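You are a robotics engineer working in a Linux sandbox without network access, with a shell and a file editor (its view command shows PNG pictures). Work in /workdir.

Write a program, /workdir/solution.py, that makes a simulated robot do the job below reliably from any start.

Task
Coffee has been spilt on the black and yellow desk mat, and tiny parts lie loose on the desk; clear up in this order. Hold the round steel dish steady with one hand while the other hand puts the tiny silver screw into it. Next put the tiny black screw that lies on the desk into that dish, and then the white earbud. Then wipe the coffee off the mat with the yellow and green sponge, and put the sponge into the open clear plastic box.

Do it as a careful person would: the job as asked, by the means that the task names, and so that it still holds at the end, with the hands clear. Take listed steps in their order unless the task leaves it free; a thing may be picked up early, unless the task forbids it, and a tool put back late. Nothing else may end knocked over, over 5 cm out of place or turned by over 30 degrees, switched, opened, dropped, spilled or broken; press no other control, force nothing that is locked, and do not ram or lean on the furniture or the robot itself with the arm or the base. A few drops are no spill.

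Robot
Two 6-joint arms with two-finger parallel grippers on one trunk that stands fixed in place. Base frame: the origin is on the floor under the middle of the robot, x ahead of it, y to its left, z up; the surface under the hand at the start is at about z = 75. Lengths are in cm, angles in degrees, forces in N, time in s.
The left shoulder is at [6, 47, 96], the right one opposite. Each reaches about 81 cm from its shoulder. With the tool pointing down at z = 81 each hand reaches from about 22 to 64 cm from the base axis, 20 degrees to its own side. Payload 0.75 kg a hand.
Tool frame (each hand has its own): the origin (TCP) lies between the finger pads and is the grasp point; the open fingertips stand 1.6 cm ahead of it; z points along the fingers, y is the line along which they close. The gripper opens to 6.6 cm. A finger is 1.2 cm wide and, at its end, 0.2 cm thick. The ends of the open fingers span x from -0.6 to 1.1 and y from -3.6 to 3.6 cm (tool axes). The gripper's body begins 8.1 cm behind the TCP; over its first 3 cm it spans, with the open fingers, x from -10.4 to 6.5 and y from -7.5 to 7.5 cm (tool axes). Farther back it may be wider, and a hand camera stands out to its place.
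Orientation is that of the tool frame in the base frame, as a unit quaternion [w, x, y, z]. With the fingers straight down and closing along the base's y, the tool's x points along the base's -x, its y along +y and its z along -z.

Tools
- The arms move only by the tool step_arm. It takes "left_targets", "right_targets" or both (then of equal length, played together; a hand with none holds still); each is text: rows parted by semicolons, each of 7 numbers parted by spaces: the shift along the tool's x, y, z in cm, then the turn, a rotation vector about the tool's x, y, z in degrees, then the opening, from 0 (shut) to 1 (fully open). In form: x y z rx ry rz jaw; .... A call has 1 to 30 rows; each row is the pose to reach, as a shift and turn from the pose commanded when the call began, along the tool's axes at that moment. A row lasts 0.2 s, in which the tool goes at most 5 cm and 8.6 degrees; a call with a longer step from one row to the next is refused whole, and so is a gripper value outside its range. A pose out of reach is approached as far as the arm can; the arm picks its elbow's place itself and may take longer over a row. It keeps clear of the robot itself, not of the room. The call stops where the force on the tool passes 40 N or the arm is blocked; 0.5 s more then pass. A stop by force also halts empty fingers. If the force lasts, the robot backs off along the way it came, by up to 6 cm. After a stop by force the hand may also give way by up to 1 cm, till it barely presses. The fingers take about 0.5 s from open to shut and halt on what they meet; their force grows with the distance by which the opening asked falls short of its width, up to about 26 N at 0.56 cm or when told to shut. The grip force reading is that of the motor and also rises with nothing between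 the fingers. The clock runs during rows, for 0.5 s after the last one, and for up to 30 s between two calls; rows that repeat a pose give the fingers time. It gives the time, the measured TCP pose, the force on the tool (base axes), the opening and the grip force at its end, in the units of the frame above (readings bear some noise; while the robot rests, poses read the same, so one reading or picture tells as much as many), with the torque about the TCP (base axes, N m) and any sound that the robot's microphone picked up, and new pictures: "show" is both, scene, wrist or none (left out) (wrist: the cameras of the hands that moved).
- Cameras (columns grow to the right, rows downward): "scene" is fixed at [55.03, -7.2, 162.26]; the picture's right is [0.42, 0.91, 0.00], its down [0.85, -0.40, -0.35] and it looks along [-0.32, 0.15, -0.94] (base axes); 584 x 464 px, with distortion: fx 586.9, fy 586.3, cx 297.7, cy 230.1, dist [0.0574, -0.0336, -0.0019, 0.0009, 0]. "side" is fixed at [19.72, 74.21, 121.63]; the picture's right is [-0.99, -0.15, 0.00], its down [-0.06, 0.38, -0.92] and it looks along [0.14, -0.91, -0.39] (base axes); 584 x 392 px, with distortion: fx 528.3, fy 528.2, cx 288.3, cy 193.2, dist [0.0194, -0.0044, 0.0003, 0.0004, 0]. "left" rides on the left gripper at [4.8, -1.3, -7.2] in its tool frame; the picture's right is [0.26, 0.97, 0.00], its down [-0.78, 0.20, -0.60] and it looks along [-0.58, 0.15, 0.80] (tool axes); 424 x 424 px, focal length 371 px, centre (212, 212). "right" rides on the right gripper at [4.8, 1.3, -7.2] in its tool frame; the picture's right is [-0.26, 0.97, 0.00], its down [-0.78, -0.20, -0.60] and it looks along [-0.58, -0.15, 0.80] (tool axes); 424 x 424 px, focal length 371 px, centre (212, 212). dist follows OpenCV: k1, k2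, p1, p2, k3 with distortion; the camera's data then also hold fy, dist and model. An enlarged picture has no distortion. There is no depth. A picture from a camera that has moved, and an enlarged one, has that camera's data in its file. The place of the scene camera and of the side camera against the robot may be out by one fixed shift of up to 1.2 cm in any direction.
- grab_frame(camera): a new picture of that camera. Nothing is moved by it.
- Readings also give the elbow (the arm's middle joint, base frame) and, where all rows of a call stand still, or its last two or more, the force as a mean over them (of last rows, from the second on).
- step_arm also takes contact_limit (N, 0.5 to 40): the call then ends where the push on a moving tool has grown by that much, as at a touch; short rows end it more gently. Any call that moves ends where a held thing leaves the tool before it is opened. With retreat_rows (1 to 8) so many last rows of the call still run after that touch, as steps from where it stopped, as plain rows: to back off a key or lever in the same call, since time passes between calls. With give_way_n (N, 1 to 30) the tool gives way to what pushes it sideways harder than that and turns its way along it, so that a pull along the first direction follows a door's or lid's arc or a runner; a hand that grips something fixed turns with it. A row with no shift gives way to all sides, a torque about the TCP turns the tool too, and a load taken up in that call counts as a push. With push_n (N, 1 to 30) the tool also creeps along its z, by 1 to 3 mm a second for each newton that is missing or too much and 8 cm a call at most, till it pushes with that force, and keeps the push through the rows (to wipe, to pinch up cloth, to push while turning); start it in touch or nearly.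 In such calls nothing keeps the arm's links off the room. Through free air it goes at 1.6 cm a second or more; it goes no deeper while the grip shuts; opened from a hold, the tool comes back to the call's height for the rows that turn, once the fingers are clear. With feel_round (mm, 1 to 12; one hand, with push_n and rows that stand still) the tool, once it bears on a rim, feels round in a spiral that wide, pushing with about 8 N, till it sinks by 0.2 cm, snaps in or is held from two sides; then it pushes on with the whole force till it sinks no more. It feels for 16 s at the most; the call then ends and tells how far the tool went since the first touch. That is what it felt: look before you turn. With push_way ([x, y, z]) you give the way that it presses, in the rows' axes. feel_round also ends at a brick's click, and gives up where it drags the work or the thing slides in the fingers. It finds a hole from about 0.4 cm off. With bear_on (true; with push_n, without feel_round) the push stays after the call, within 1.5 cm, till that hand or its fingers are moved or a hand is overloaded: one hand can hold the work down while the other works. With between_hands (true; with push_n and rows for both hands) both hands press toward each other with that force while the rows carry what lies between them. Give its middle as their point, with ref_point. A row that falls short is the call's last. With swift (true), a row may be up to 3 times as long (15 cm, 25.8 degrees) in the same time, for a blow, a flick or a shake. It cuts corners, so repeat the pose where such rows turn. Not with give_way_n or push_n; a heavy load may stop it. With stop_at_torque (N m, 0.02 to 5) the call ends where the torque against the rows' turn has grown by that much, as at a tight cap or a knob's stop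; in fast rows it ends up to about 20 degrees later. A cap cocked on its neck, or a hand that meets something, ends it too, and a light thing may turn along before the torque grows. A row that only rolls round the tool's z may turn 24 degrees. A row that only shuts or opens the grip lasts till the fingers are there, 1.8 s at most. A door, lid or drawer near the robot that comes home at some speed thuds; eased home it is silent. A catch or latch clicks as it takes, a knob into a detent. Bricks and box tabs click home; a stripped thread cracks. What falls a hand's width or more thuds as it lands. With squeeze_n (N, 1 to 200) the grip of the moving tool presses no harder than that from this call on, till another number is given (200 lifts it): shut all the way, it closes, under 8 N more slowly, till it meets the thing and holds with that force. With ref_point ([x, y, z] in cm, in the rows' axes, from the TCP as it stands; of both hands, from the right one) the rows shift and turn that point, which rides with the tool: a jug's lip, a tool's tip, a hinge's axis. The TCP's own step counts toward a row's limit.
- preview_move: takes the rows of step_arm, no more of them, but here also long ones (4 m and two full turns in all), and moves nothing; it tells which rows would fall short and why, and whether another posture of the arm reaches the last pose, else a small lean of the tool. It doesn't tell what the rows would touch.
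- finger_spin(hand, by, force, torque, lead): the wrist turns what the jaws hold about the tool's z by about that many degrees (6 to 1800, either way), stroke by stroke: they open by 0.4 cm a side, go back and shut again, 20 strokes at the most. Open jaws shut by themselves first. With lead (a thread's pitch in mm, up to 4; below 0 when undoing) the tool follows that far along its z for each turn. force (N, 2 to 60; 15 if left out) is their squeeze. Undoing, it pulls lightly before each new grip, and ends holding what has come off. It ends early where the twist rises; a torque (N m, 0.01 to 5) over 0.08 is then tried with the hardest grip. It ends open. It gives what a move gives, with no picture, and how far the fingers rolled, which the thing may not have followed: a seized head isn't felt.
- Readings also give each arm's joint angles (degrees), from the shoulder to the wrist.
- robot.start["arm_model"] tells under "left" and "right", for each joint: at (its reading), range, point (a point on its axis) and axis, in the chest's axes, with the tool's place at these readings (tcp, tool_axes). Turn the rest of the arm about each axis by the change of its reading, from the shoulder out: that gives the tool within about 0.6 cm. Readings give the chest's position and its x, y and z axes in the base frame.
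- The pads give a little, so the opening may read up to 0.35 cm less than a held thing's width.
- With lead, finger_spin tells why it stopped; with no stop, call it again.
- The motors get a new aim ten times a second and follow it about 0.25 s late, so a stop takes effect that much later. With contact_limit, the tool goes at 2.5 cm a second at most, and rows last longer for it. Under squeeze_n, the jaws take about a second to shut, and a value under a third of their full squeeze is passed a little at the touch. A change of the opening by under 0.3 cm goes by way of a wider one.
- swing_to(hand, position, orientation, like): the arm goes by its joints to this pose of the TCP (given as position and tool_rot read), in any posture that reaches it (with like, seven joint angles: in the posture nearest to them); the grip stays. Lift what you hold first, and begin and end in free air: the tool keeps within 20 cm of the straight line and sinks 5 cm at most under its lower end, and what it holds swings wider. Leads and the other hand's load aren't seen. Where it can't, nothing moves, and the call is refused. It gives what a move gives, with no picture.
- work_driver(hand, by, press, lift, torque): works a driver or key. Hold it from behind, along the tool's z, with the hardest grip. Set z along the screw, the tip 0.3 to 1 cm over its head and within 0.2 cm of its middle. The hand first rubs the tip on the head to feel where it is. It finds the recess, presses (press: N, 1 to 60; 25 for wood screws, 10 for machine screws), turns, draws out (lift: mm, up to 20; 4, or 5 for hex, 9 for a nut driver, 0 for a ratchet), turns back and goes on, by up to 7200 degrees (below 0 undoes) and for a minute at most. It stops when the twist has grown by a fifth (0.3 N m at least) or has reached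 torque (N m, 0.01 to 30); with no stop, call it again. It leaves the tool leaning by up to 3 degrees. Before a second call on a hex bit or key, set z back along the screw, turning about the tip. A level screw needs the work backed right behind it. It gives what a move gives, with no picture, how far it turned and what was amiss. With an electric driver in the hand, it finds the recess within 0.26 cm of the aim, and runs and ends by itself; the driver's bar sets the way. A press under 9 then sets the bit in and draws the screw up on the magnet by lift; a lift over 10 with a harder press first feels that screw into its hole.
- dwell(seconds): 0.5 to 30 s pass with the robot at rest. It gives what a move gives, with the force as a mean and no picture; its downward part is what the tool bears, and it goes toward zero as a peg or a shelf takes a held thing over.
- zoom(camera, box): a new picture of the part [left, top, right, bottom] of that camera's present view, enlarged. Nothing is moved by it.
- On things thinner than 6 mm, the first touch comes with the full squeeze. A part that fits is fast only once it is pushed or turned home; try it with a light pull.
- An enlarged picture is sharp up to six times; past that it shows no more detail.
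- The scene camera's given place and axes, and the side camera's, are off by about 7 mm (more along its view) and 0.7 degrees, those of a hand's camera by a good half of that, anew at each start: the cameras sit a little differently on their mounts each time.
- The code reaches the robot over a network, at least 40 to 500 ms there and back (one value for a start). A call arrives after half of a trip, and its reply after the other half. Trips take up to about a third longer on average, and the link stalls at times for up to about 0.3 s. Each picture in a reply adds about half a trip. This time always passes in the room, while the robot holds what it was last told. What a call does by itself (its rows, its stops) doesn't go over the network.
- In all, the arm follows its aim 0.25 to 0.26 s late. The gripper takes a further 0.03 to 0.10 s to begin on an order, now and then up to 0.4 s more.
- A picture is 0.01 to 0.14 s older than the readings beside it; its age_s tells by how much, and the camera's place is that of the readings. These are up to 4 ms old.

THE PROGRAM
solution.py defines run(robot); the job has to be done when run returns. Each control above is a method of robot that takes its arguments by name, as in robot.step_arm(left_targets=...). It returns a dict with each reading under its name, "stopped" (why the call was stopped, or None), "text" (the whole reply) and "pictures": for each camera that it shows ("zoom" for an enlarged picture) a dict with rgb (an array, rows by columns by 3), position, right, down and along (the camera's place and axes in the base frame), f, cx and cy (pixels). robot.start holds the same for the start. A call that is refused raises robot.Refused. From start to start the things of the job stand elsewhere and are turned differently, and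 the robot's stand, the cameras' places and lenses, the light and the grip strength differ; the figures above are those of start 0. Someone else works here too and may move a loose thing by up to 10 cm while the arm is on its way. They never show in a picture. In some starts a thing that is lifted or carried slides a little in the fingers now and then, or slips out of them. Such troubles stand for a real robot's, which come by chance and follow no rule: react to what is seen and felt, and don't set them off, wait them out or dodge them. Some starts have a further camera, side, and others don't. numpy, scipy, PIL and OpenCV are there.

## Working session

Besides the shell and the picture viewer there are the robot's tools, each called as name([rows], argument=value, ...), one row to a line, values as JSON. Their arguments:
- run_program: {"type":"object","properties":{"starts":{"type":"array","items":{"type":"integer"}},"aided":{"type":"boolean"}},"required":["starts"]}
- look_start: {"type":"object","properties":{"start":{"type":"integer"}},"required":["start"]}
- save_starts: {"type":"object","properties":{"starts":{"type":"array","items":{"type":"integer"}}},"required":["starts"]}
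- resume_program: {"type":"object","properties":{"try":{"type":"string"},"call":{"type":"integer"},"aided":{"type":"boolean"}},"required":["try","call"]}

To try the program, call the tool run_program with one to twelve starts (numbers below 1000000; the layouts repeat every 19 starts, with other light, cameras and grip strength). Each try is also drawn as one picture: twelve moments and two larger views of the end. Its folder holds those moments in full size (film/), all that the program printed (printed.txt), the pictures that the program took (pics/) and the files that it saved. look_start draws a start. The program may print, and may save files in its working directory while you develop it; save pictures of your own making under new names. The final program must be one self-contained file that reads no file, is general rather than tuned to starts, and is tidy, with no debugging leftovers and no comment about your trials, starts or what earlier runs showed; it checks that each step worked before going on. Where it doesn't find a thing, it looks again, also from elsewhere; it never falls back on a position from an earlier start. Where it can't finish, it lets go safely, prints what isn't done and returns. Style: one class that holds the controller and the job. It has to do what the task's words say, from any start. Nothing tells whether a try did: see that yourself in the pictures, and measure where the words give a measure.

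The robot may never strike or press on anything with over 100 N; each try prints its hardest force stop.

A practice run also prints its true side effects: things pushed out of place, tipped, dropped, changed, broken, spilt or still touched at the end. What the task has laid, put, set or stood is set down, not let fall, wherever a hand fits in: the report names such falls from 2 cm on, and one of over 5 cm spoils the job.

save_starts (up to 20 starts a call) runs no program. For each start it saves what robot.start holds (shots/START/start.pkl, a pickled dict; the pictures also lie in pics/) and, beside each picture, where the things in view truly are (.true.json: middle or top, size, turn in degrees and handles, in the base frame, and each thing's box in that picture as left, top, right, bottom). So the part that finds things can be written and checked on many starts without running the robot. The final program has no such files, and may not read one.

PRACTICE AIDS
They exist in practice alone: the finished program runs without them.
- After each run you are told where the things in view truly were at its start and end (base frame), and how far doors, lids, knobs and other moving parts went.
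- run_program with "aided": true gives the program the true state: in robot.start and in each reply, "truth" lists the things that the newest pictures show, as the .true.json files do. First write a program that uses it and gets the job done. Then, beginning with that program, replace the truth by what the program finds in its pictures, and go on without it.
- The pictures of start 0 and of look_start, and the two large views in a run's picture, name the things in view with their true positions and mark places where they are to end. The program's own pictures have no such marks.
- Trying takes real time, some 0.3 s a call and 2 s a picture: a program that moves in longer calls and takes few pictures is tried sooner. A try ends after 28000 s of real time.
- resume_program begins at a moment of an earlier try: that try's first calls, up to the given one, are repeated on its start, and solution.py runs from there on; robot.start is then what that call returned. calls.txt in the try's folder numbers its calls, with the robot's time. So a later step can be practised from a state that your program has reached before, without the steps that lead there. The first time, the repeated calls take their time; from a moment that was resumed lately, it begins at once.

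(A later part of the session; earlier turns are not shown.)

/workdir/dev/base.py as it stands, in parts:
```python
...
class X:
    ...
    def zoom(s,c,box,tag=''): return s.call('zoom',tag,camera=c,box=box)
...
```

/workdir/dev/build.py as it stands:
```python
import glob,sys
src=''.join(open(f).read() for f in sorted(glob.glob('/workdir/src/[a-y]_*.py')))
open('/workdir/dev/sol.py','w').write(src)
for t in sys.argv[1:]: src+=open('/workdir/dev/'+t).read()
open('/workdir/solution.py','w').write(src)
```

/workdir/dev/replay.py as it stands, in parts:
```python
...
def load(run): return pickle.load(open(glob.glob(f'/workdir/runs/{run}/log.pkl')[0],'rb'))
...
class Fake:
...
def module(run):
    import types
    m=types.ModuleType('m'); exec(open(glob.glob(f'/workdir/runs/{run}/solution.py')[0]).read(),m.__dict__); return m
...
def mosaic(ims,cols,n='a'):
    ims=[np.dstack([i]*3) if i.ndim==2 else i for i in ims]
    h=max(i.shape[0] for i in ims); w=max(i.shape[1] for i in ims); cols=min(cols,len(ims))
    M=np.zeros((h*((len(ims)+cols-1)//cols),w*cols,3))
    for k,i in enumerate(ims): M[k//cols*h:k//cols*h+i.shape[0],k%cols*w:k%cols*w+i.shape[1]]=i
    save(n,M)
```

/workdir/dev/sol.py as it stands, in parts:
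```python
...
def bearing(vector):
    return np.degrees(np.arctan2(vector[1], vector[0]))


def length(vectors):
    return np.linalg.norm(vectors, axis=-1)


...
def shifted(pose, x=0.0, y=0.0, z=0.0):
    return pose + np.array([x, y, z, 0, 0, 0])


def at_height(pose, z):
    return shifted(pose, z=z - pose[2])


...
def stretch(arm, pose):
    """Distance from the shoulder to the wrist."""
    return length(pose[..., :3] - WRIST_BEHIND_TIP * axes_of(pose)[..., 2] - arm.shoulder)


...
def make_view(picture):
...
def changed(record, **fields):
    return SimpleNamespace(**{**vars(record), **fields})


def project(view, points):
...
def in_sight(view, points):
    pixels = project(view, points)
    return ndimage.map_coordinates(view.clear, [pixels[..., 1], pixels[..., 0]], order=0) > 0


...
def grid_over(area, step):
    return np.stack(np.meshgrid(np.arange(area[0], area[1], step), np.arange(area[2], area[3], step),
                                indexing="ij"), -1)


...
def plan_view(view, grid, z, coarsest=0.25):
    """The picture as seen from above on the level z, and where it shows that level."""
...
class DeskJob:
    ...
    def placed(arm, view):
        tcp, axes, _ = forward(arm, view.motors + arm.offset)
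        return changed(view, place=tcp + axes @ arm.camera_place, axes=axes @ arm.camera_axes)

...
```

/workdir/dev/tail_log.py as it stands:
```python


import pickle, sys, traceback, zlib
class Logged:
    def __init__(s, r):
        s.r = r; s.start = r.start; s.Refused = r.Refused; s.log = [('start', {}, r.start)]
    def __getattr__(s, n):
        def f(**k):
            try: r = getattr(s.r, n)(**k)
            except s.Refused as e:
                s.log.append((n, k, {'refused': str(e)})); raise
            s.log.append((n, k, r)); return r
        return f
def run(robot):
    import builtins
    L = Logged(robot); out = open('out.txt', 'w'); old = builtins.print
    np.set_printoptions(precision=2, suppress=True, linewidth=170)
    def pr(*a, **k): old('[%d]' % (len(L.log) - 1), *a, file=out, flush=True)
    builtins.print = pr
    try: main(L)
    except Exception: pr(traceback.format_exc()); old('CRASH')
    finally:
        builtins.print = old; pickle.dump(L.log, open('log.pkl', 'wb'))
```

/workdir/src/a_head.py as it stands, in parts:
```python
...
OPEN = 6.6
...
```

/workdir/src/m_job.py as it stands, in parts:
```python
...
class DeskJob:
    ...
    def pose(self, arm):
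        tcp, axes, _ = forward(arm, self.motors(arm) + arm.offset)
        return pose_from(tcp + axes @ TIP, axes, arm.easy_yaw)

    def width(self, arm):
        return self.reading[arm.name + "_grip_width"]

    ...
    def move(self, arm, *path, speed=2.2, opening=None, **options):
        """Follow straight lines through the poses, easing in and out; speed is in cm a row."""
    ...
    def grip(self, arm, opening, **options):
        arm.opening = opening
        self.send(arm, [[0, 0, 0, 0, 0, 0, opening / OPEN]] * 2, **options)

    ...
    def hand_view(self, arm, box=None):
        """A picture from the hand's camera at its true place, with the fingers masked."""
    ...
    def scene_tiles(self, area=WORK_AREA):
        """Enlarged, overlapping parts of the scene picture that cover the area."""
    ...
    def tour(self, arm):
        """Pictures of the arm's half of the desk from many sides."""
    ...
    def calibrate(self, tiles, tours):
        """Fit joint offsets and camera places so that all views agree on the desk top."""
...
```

```bash
cd /workdir; cat > dev/tail_x1.py <<'E'
def tr(j,name,k=0):
    T=j.robot.grab_frame(camera='scene')['truth']
    T=[t for t in T if t['name']==name]
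    return T[k] if len(T)>k else None
def snap(j,p,cam='side',r=50):
    v=make_view(j.robot.start['pictures'][cam]); u=project(v,np.array(p[:3],float)); h,w=v.rgb.shape[:2]
    u=np.clip(u,r,[w-r,h-r])
    j.robot.zoom(camera=cam,box=[int(x) for x in (*(u-r),*(u+r))]); print('snap')
def st(j,a,tag=''):
    r=j.reading; print(tag,j.pose(a),r[a.name+'_force'],j.width(a),r[a.name+'_grasp_force'],r['stopped'])
def setup(robot):
    j=DeskJob(robot)
    for a in j.arms: j.move(a,a.home)
    tiles=j.scene_tiles(); tours=[j.tour(a) for a in j.arms]
    print(j.calibrate(tiles,tours))
    return j
E
cat > dev/tail_x2.py <<'E'
def main(robot):
    j=setup(robot); a=j.left
    t=tr(j,'sponge'); c=np.array(t['corners'])[:,:2]; e=[c[1]-c[0],c[2]-c[1]]; e=max(e,key=length); yaw=(bearing(e)+135)%180-135
    p=np.array([*t['centre'][:2],76.3,0,0,yaw]); print(p,stretch(a,p))
    j.move(a,at_height(p,88),opening=OPEN); j.move(a,at_height(p,83),speed=1); j.hand_view(a)
    j.move(a,at_height(p,79),speed=1); st(j,a); j.hand_view(a)
    j.move(a,p,speed=.5,free=False); st(j,a); j.hand_view(a); snap(j,p); print(tr(j,'sponge'))
    for o in (6,5.5,5,4.5):
        j.grip(a,o); st(j,a,o); 
    j.hand_view(a); snap(j,p); print(tr(j,'sponge'))
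    j.move(a,at_height(p,82),speed=1); st(j,a); snap(j,p); print(tr(j,'sponge'))
    q=np.array([38,25.5,82,0,0,yaw])
    snap(j,at_height(q,75),'scene')
    q=shifted(q,y=-2)
    j.move(a,q); j.move(a,at_height(q,78),speed=1); st(j,a)
    q=at_height(q,76.1)
    j.move(a,q,speed=.5,free=False); st(j,a); snap(j,q)
    for k in range(3):
        j.move(a,shifted(q,y=6),q,speed=.8,free=False); st(j,a); snap(j,q); j.hand_view(a)
        j.move(a,at_height(q,84),speed=1); j.move(a,shifted(q,x=-10,z=12,y=15)); snap(j,at_height(q,75),'scene'); print(tr(j,'sponge'))
        j.move(a,at_height(q,82)); j.move(a,at_height(q,78),speed=1); j.move(a,q,speed=.5,free=False); st(j,a)
    j.move(a,at_height(q,86),speed=1)
    b=np.array([50,11,86,0,0,-90.])
    j.move(a,b); j.move(a,at_height(b,83.5),speed=1); j.hand_view(a); st(j,a)
    j.move(a,at_height(b,79),speed=.7,free=False); st(j,a); snap(j,b); j.hand_view(a); print(tr(j,'sponge'))
    j.move(a,at_height(b,78),speed=.7,free=False); st(j,a); snap(j,b); print(tr(j,'sponge'))
    j.grip(a,OPEN); st(j,a); snap(j,b); j.hand_view(a); print(tr(j,'sponge'))
    j.move(a,at_height(b,86),speed=.7); st(j,a); snap(j,b); j.hand_view(a); print(tr(j,'sponge'))
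    j.move(a,a.home)
E
cd dev; python3 build.py tail_log.py tail_x1.py tail_x2.py
```

```text
(no output)
```

run_program(starts=[0], aided=true)

```text
start 0: the program ran to its end; ended at 231 s after 132 calls; force stops 0; side effects: screw tub was pushed out of place; screw tub is still touched; sponge was laid on the spill, not wiped over it; picture: runs/009_start0/film.png
truly, at the start (base frame, cm): steel parts dish middle [35.8, -5.2, 77.1], turned -88.0 degrees; case screw middle [32.3, 5.0, 75.3], turned -10.0 degrees; parts dish top [35.8, -5.2, 76.4], turned -88.0 degrees; case screw middle [45.9, 0.1, 75.3], turned -25.0 degrees; earbud middle [48.0, -6.5, 76.1], turned -28.0 degrees; sponge middle [37.9, 14.1, 76.6]; screw tub top [50.0, 11.0, 75.4], turned -90.0 degrees; parts box middle [50.0, 11.0, 78.0], turned -90.0 degrees; soldering iron middle [62.2, -7.8, 78.8], turned -90.0 degrees; iron stand middle [62.2, -8.2, 77.3], turned -90.0 degrees; circuit board middle [60.6, -23.2, 76.0], turned -86.0 degrees; video adapter cover middle [34.3, 42.9, 77.6], turned -37.0 degrees; soldering station switch middle [68.7, 4.6, 82.0], turned to -0.0 degrees (shut 0.0, open 44.0); circuit board middle [60.6, -32.2, 76.0], turned -114.0 degrees; opened home computer middle [45.3, 51.0, 78.9], turned -37.0 degrees; temperature dial middle [68.8, 6.6, 78.1], turned to 0.0 degrees (shut 0.0, open 270.0)
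truly, at the end (base frame, cm): steel parts dish middle [35.8, -5.2, 77.1], turned -88.0 degrees; case screw middle [32.3, 5.0, 75.3], turned -10.0 degrees; parts dish top [35.8, -5.2, 76.4], turned -88.0 degrees; case screw middle [45.9, 0.1, 75.3], turned -25.0 degrees; earbud middle [48.0, -6.5, 76.1], turned -28.0 degrees; sponge middle [37.5, 15.8, 76.6]; screw tub top [27.8, 47.7, 99.2], turned -20.0 degrees; parts box middle [27.8, 47.8, 101.9], turned -20.0 degrees; video adapter cover middle [34.3, 42.9, 77.6], turned -37.0 degrees; opened home computer middle [45.3, 51.0, 78.9], turned -37.0 degrees; desk mat middle [49.9, 65.0, 75.1], turned -90.0 degrees; memory chip middle [57.9, -48.9, 75.3], turned -102.0 degrees; memory chip middle [58.4, -43.8, 75.3], turned -66.0 degrees; solder wick middle [59.5, -38.5, 75.4], turned -115.0 degrees; memory chip middle [62.2, -46.2, 75.3], turned -128.0 degrees
truly, parts that move: soldering station switch turns from 0 (shut) to 44 (open) degrees: -0 at the start, -0 to -0 on the way, -0 at the end; temperature dial turns from 0 (shut) to 270 (open) degrees: 0 at the start, 0 to 0 on the way, 0 at the end; right key slides from 0 (shut) to 4 (open) mm: -0 at the start, -0 to -0 on the way, -0 at the end; down key slides from 0 (shut) to 4 (open) mm: -0 at the start, -0 to -0 on the way, -0 at the end; left key slides from 0 (shut) to 4 (open) mm: -0 at the start, -0 to -0 on the way, -0 at the end
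```

```bash
cd /workdir; cut -c1-230 runs/009_start0/out.txt | head -20; cat > dev/pics.py <<'E'
from replay import *
L=load(sys.argv[1]); ims=[]
sel=eval('['+sys.argv[2]+']'); S=int(sys.argv[4]) if len(sys.argv)>4 else 400
for i in sel:
    if i>=len(L): continue
    for n,p in (L[i][2].get('pictures') or {}).items():
        im=np.array(p['rgb']); im=cv2.resize(im,None,fx=S/max(im.shape),fy=S/max(im.shape),interpolation=cv2.INTER_AREA)
        cv2.putText(im,str(i),(3,16),0,.55,(255,0,0),2); ims.append(im)
mosaic(ims,int(sys.argv[3]) if len(sys.argv)>3 else 3); print(len(ims))
E
cd dev; python3 pics.py 009_start0 '*range(60,80)'
```

```text
[57] True
[58] [37.9  14.1  76.3   0.    0.    7.77] 45.865761740104126
[62]  [37.94 14.02 78.94 -0.35  0.32  7.79] [2.5, -2.2, 6.0] 6.59 0.2 None
[64]  [37.94 14.21 76.5  -0.15  0.04  7.82] [2.6, -1.6, 8.6] 6.59 0.1 None
[66] snap
[67] {'name': 'sponge', 'centre': [37.9, 14.2, 76.7], 'corners': [[42.7, 11.6, 75.8], [41.8, 17.8, 77.8], [33.2, 16.9, 77.8], [33.7, 10.6, 76.0]], 'top_z': 78.7}
[68] 6 [37.97 14.31 76.44 -0.13 -0.19  7.71] [-2.3, 4.4, 7.9] 6.03 1.6 None
[69] 5.5 [37.93 14.41 76.36 -0.01 -0.18  7.71] [-5.2, 7.2, 6.9] 5.59 2.9 None
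[70] 5 [37.92 14.42 76.35 -0.   -0.17  7.71] [-1.5, 3.7, 8.0] 5.33 3.2 None
[71] 4.5 [37.9  14.43 76.34  0.12 -0.28  7.71] [-6.9, 9.3, 7.5] 4.56 4.6 None
[73] snap
[74] {'name': 'sponge', 'centre': [37.8, 14.2, 76.6], 'corners': [[42.6, 11.6, 75.7], [42.0, 17.6, 75.3], [33.1, 16.6, 75.3], [33.7, 10.6, 75.8]], 'top_z': 78.6}
[75]  [37.92 14.22 79.07  0.15  0.03  7.57] [-4.0, 2.9, 4.5] 4.51 0.0 stopped in row 6 (left hand): the held thing left the tool; the commanded pose is now the measured one
[76] snap
[77] {'name': 'sponge', 'centre': [37.8, 14.4, 77.1], 'corners': [[42.7, 11.8, 76.3], [41.9, 18.1, 77.8], [33.0, 16.9, 77.8], [33.8, 10.6, 76.3]], 'top_z': 79.1}
[78] snap
[80]  [38.14 23.48 78.11 -0.2  -0.14  7.93] [3.3, -1.8, 12.3] 4.49 0.0 None
[81]  [38.26 23.26 76.49 -0.68  0.68  7.74] [4.6, -3.9, 16.4] 4.51 0.0 None
[82] snap
[83]  [37.71 23.81 75.61  0.49 -0.7   7.85] [-10.8, 9.1, 2.7] 4.51 0.0 None
11
```

View /workdir/view/a.png

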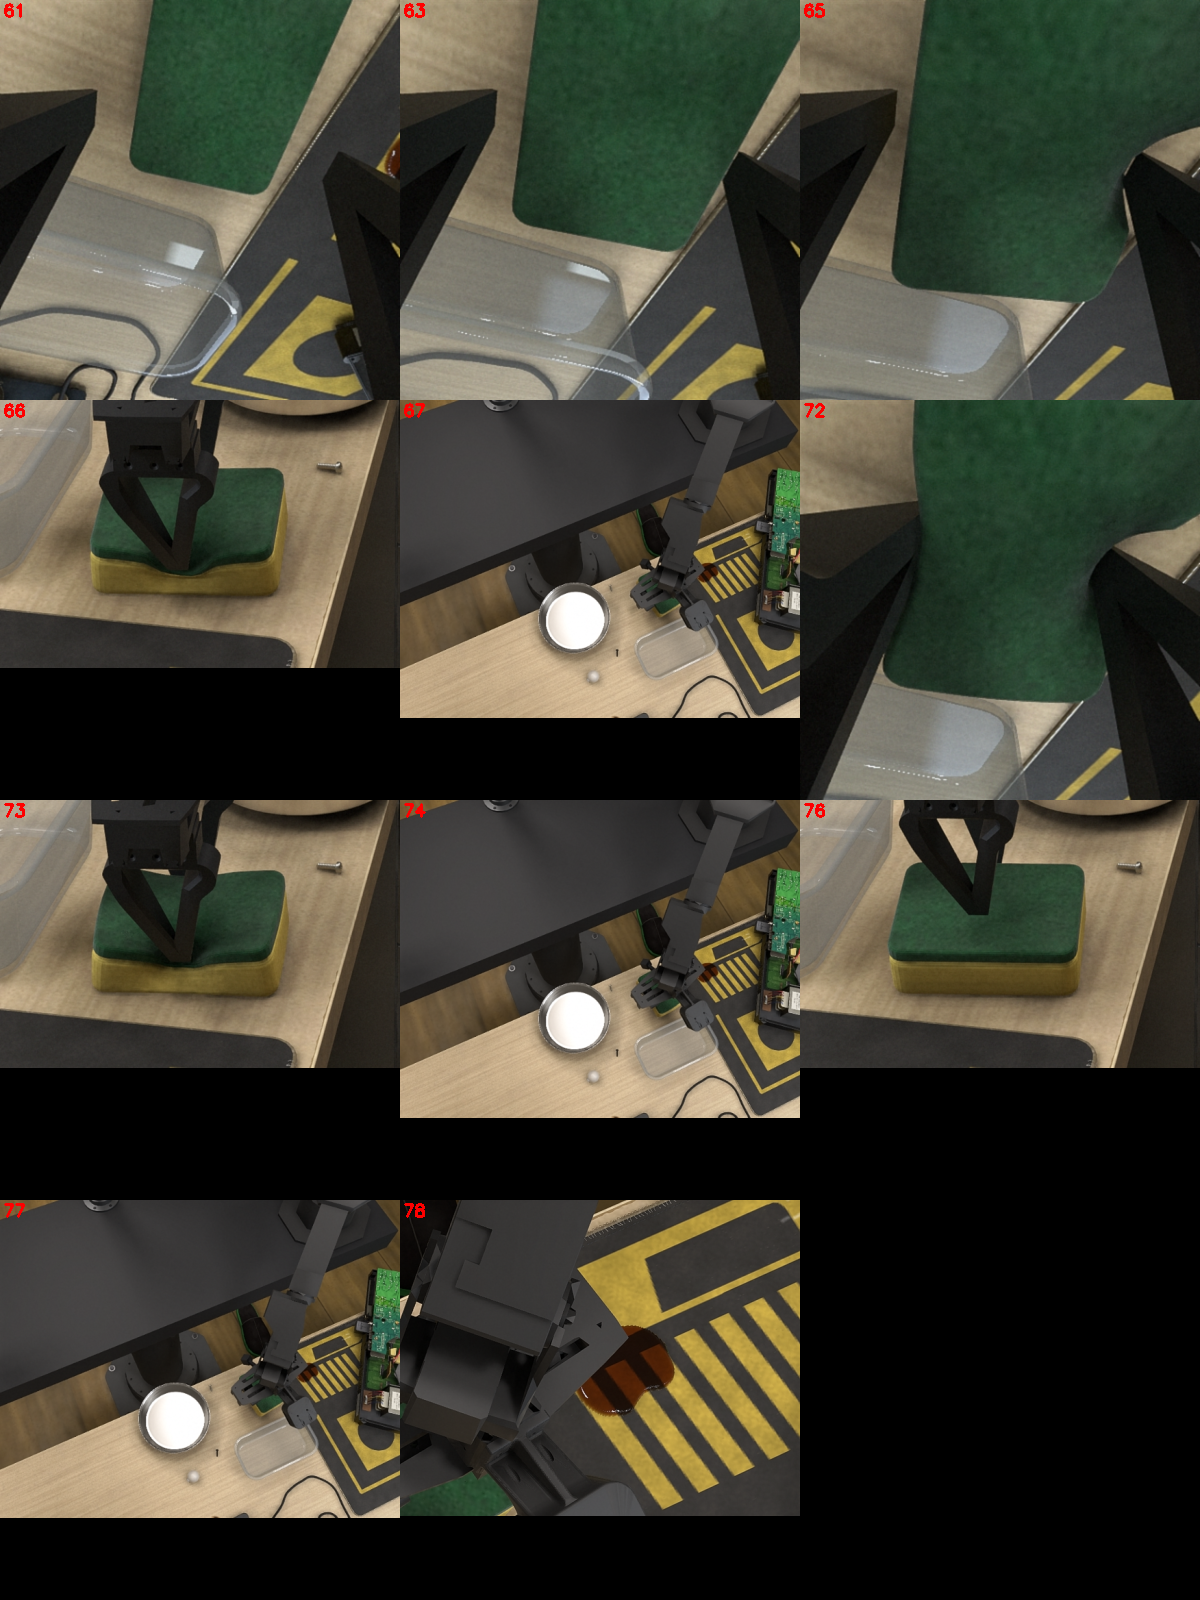

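```bash
cd /workdir/dev; cat > cache.py <<'E'
from replay import *
import os,types
os.makedirs('/workdir/cache',exist_ok=True)
for run in sys.argv[1:]:
    L=load(run); m=module(run); views=[]; J=[]
    hv=m.DeskJob.hand_view; sv=m.DeskJob.scene_view
    def h(s,a,*k,**kw):
        v=hv(s,a,*k,**kw); v.call=s.robot.i; v.truth=L[s.robot.i][2].get('truth'); views.append(v); J.append(s); return v
    def g(s,*k,**kw):
        v=sv(s,*k,**kw); v.call=s.robot.i; v.truth=L[s.robot.i][2].get('truth'); views.append(v); return v
    m.DeskJob.hand_view=h; m.DeskJob.scene_view=g; m.print=lambda *a:0
    try: m.main(Fake(L))
    except End as e: print('end',e)
    j=J[0]; out=[]
    for v in views:
        out.append(m.changed(v,place=j.scene.place,axes=j.scene.axes) if v.camera=='scene' else j.placed(getattr(j,v.camera),v))
    pickle.dump(dict(views=out,scene=j.scene,arms=j.arms,truth=L[0][2].get('truth')),open(f'/workdir/cache/{run.split("start")[1]}.pkl','wb'))
    print(run,len(out),np.degrees(j.left.offset),np.degrees(j.right.offset))
E
time python3 cache.py $(for i in 19 20 21 22 23 24 25 26 27 28; do echo 007_start$i; done)
cat > p1.py <<'E'
from replay import *
from sol import *
ims=[]
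for s in sys.argv[1:]:
    C=pickle.load(open(f'/workdir/cache/{s}.pkl','rb'))
    g=grid_over((27,62,-40,40),.1); M=np.zeros(g.shape[:2]+(3,))
    for v in C['views']:
        if v.camera=='scene':
            im,seen=plan_view(v,g,75.3); M[seen]=im[seen]
    for t in C['truth']:
        if t['name'] in('case screw','earbud'): cv2.circle(M,tuple(int(x) for x in((np.array(t['centre'][:2])-g[0,0])/.1)[::-1]),16,(255,0,0),1)
    ims.append(M)
mosaic(ims,2)
E
python3 p1.py 19 20 21 22 23 24 25 26 27 28
```

```text
007_start19 28 [ 0.04  0.41 -0.48 -1.87  2.43 -3.72] [ 0.61 -0.03 -0.2   0.21 -0.8   2.09]
007_start20 29 [-1.35  0.19 -0.28  3.47  0.88 -0.36] [ 0.24  0.52 -0.41 -0.96  0.43 -0.76]
007_start21 28 [ 0.65  0.46 -0.52 -2.75  1.72 -1.29] [ 0.34 -0.14  0.13 -0.58  0.5  -0.63]
007_start22 28 [ 0.87  0.55 -0.76 -2.99  0.07  2.14] [ 1.52  0.97 -1.42 -4.99  0.27  2.23]
007_start23 28 [-0.86 -0.1  -0.17  2.76  0.2  -0.42] [ 0.94  0.34 -0.24 -2.96 -0.19 -0.85]
007_start24 30 [-0.66 -0.12  0.3   2.5   0.26  1.73] [-1.46  0.13  0.1   3.2   1.25 -2.3 ]
007_start25 30 [-0.87 -0.43  0.46  1.49  0.46 -0.22] [ 0.64 -0.36  0.45 -0.25 -1.92 -0.68]
007_start26 26 [ 0.93  0.9  -1.26 -2.02 -0.48 -1.38] [-0.57 -0.28 -0.07  0.91  0.29 -1.66]
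007_start27 28 [-1.96 -0.62  0.42  3.56  2.35 -2.19] [-0.29 -0.07  0.07  3.31 -1.81 -1.27]
007_start28 29 [ 0.21 -0.02  0.28  0.14 -1.24 -1.76] [-1.32 -0.44  0.41  3.12  0.75  1.38]
real	1m16.702s
user	1m23.087s
sys	0m3.241s
```

View /workdir/view/a.png

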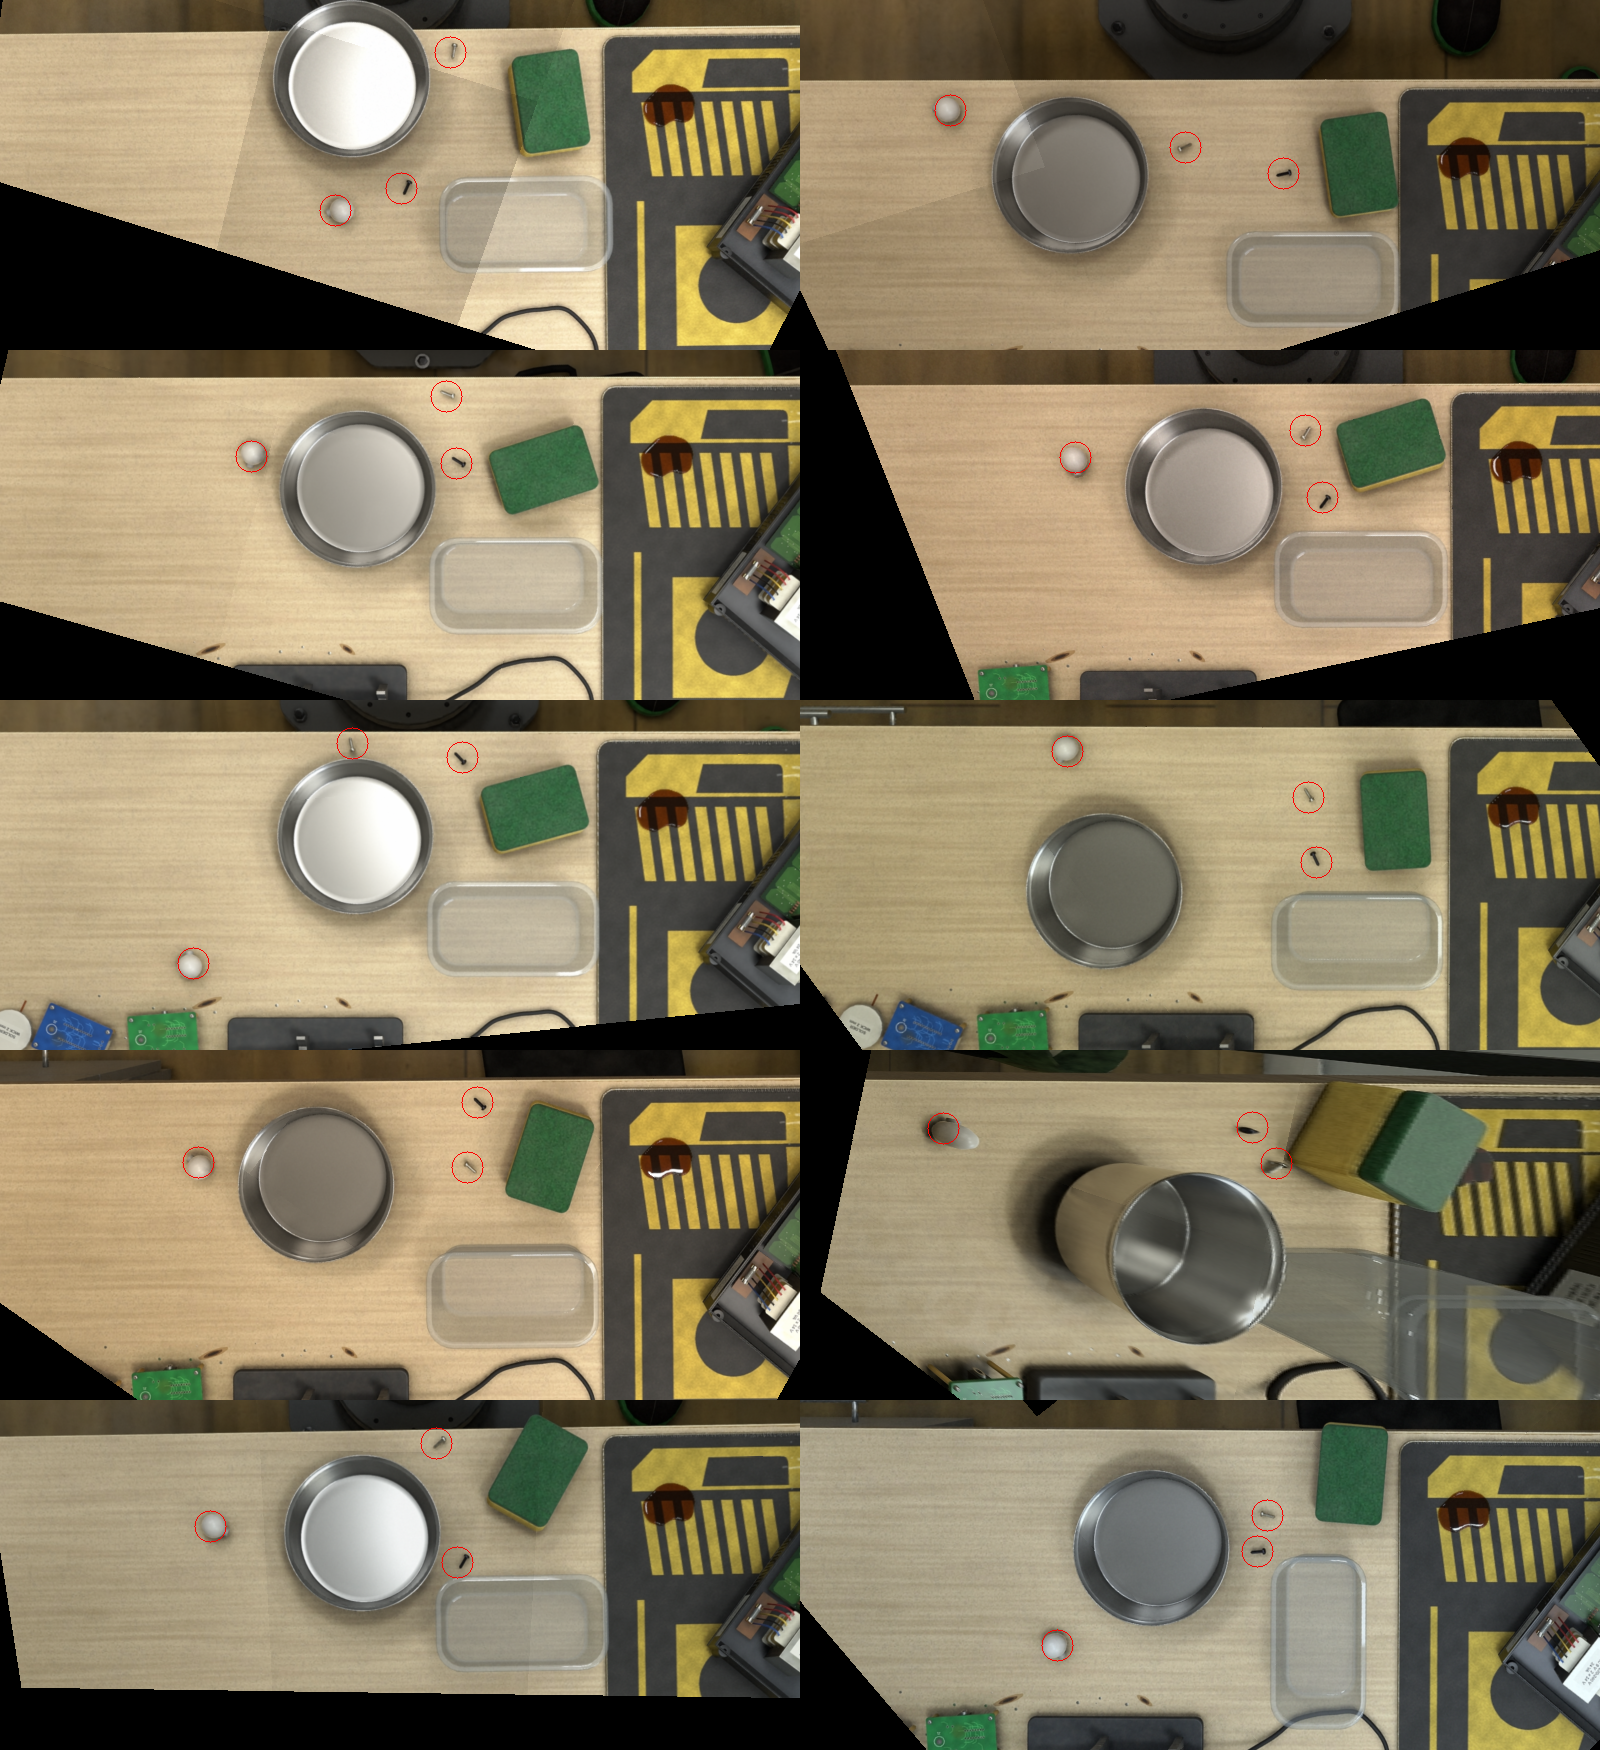

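```bash
cd /workdir/dev; cat > p2.py <<'E'
from replay import *
from sol import *
ims=[]
for s in sys.argv[1:]:
    C=pickle.load(open(f'/workdir/cache/{s}.pkl','rb'))
    V=[v for v in C['views'] if v.camera!='scene'][16:]
    ims+=[cv2.resize(v.rgb,(260,260),interpolation=cv2.INTER_AREA) for v in (V+V)[:6]]
mosaic(ims,6)
E
python3 p2.py 19 21 23 25 26 28
```

```text
(no output)
```

View /workdir/view/a.png

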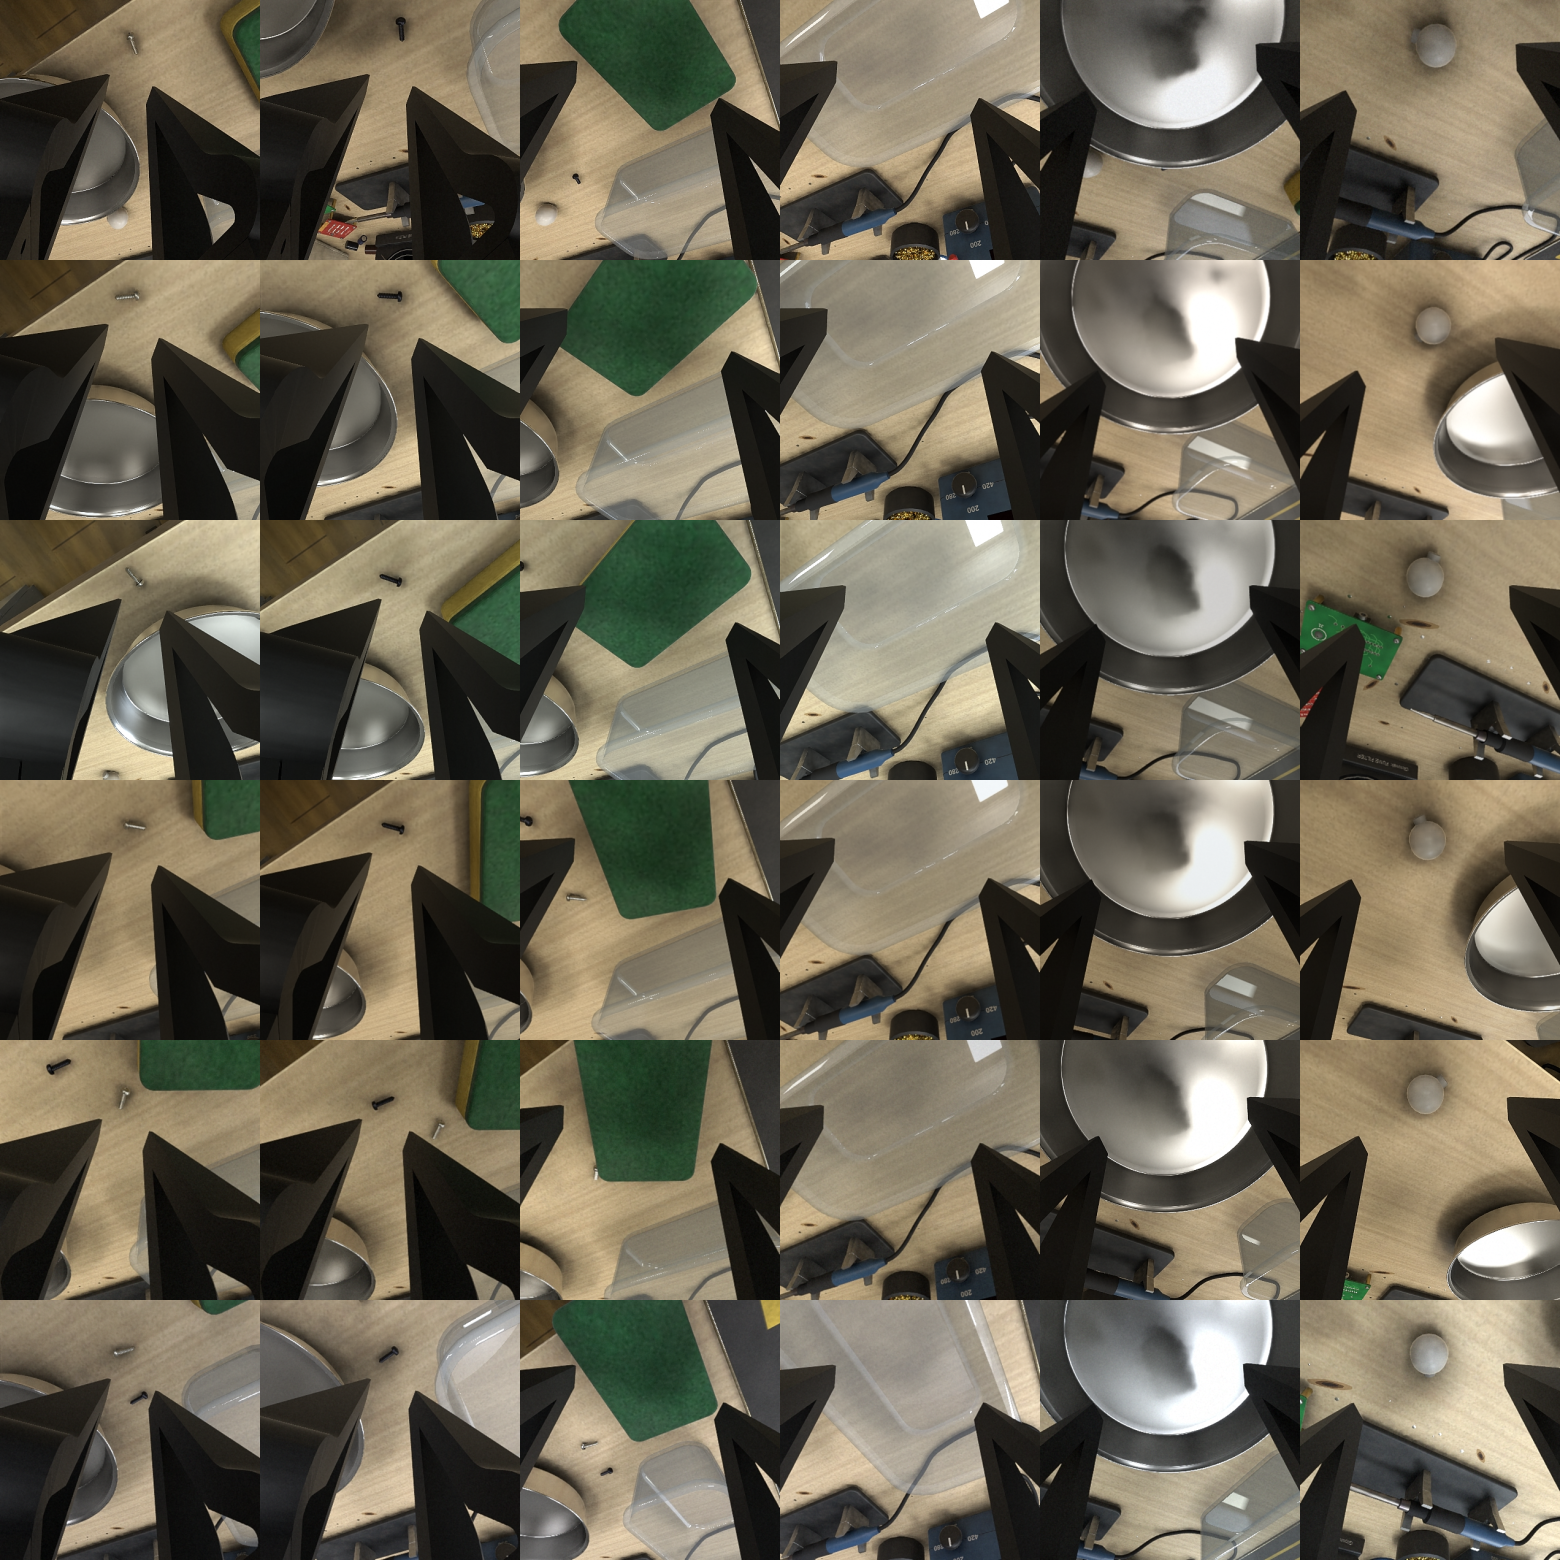

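```bash
cd /workdir/dev; cat > mv.py <<'E'
from replay import *
for f in sorted(glob.glob(f'/workdir/runs/{sys.argv[1]}/log.pkl')):
    L=pickle.load(open(f,'rb')); last={}
    for i,e in enumerate(L):
        r=e[-1] if isinstance(e[-1],dict) else e[2]
        for t in r.get('truth') or []:
            if t['name'] in('steel parts dish','case screw','earbud','parts box','sponge'):
                P=last.setdefault(t['name'],[]); c=np.array(t['centre'])
                if not any(np.linalg.norm(c-p)<.4 for p in P):
                    if len(P)>=1+(t['name']=='case screw'): print(f[14:26],i,t['name'],P[-1],c)
                    P.append(c)
E
python3 mv.py '00[678]*'
```

```text
(no output)
```

```bash
cd /workdir/dev; cat > p3.py <<'E'
from replay import *
from sol import *
ims=[]
for s in range(19,29):
    C=pickle.load(open(f'/workdir/cache/{s}.pkl','rb'))
    V=[v for v in C['views'] if v.camera!='scene'][16:]
    S=[v for v in C['views'] if v.camera=='scene']
    T=[t for t in C['truth'] if t['name']=='case screw']
    row=[]
    for t in T:
        c=np.array(t['centre']); g=grid_over((c[0]-1.6,c[0]+1.6,c[1]-1.6,c[1]+1.6),.02)[:160,:160]
        hv=min([v for v in V if in_sight(v,c[None])[0]],key=lambda v:length(v.place-c))
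        sv=max(S,key=lambda v:plan_view(v,g,75.25)[1].mean())
        for v in (hv,sv):
            im,seen=plan_view(v,g,75.25); row.append(im)
            if t is T[0]:
                l=np.log(im+6); d=l-np.median(l,(0,1)); row.append(128+400*(d[...,2]-d[...,0]))
    ims+=(row+row)[:5]
mosaic(ims,10)
E
python3 p3.py
```

```text
(no output)
```

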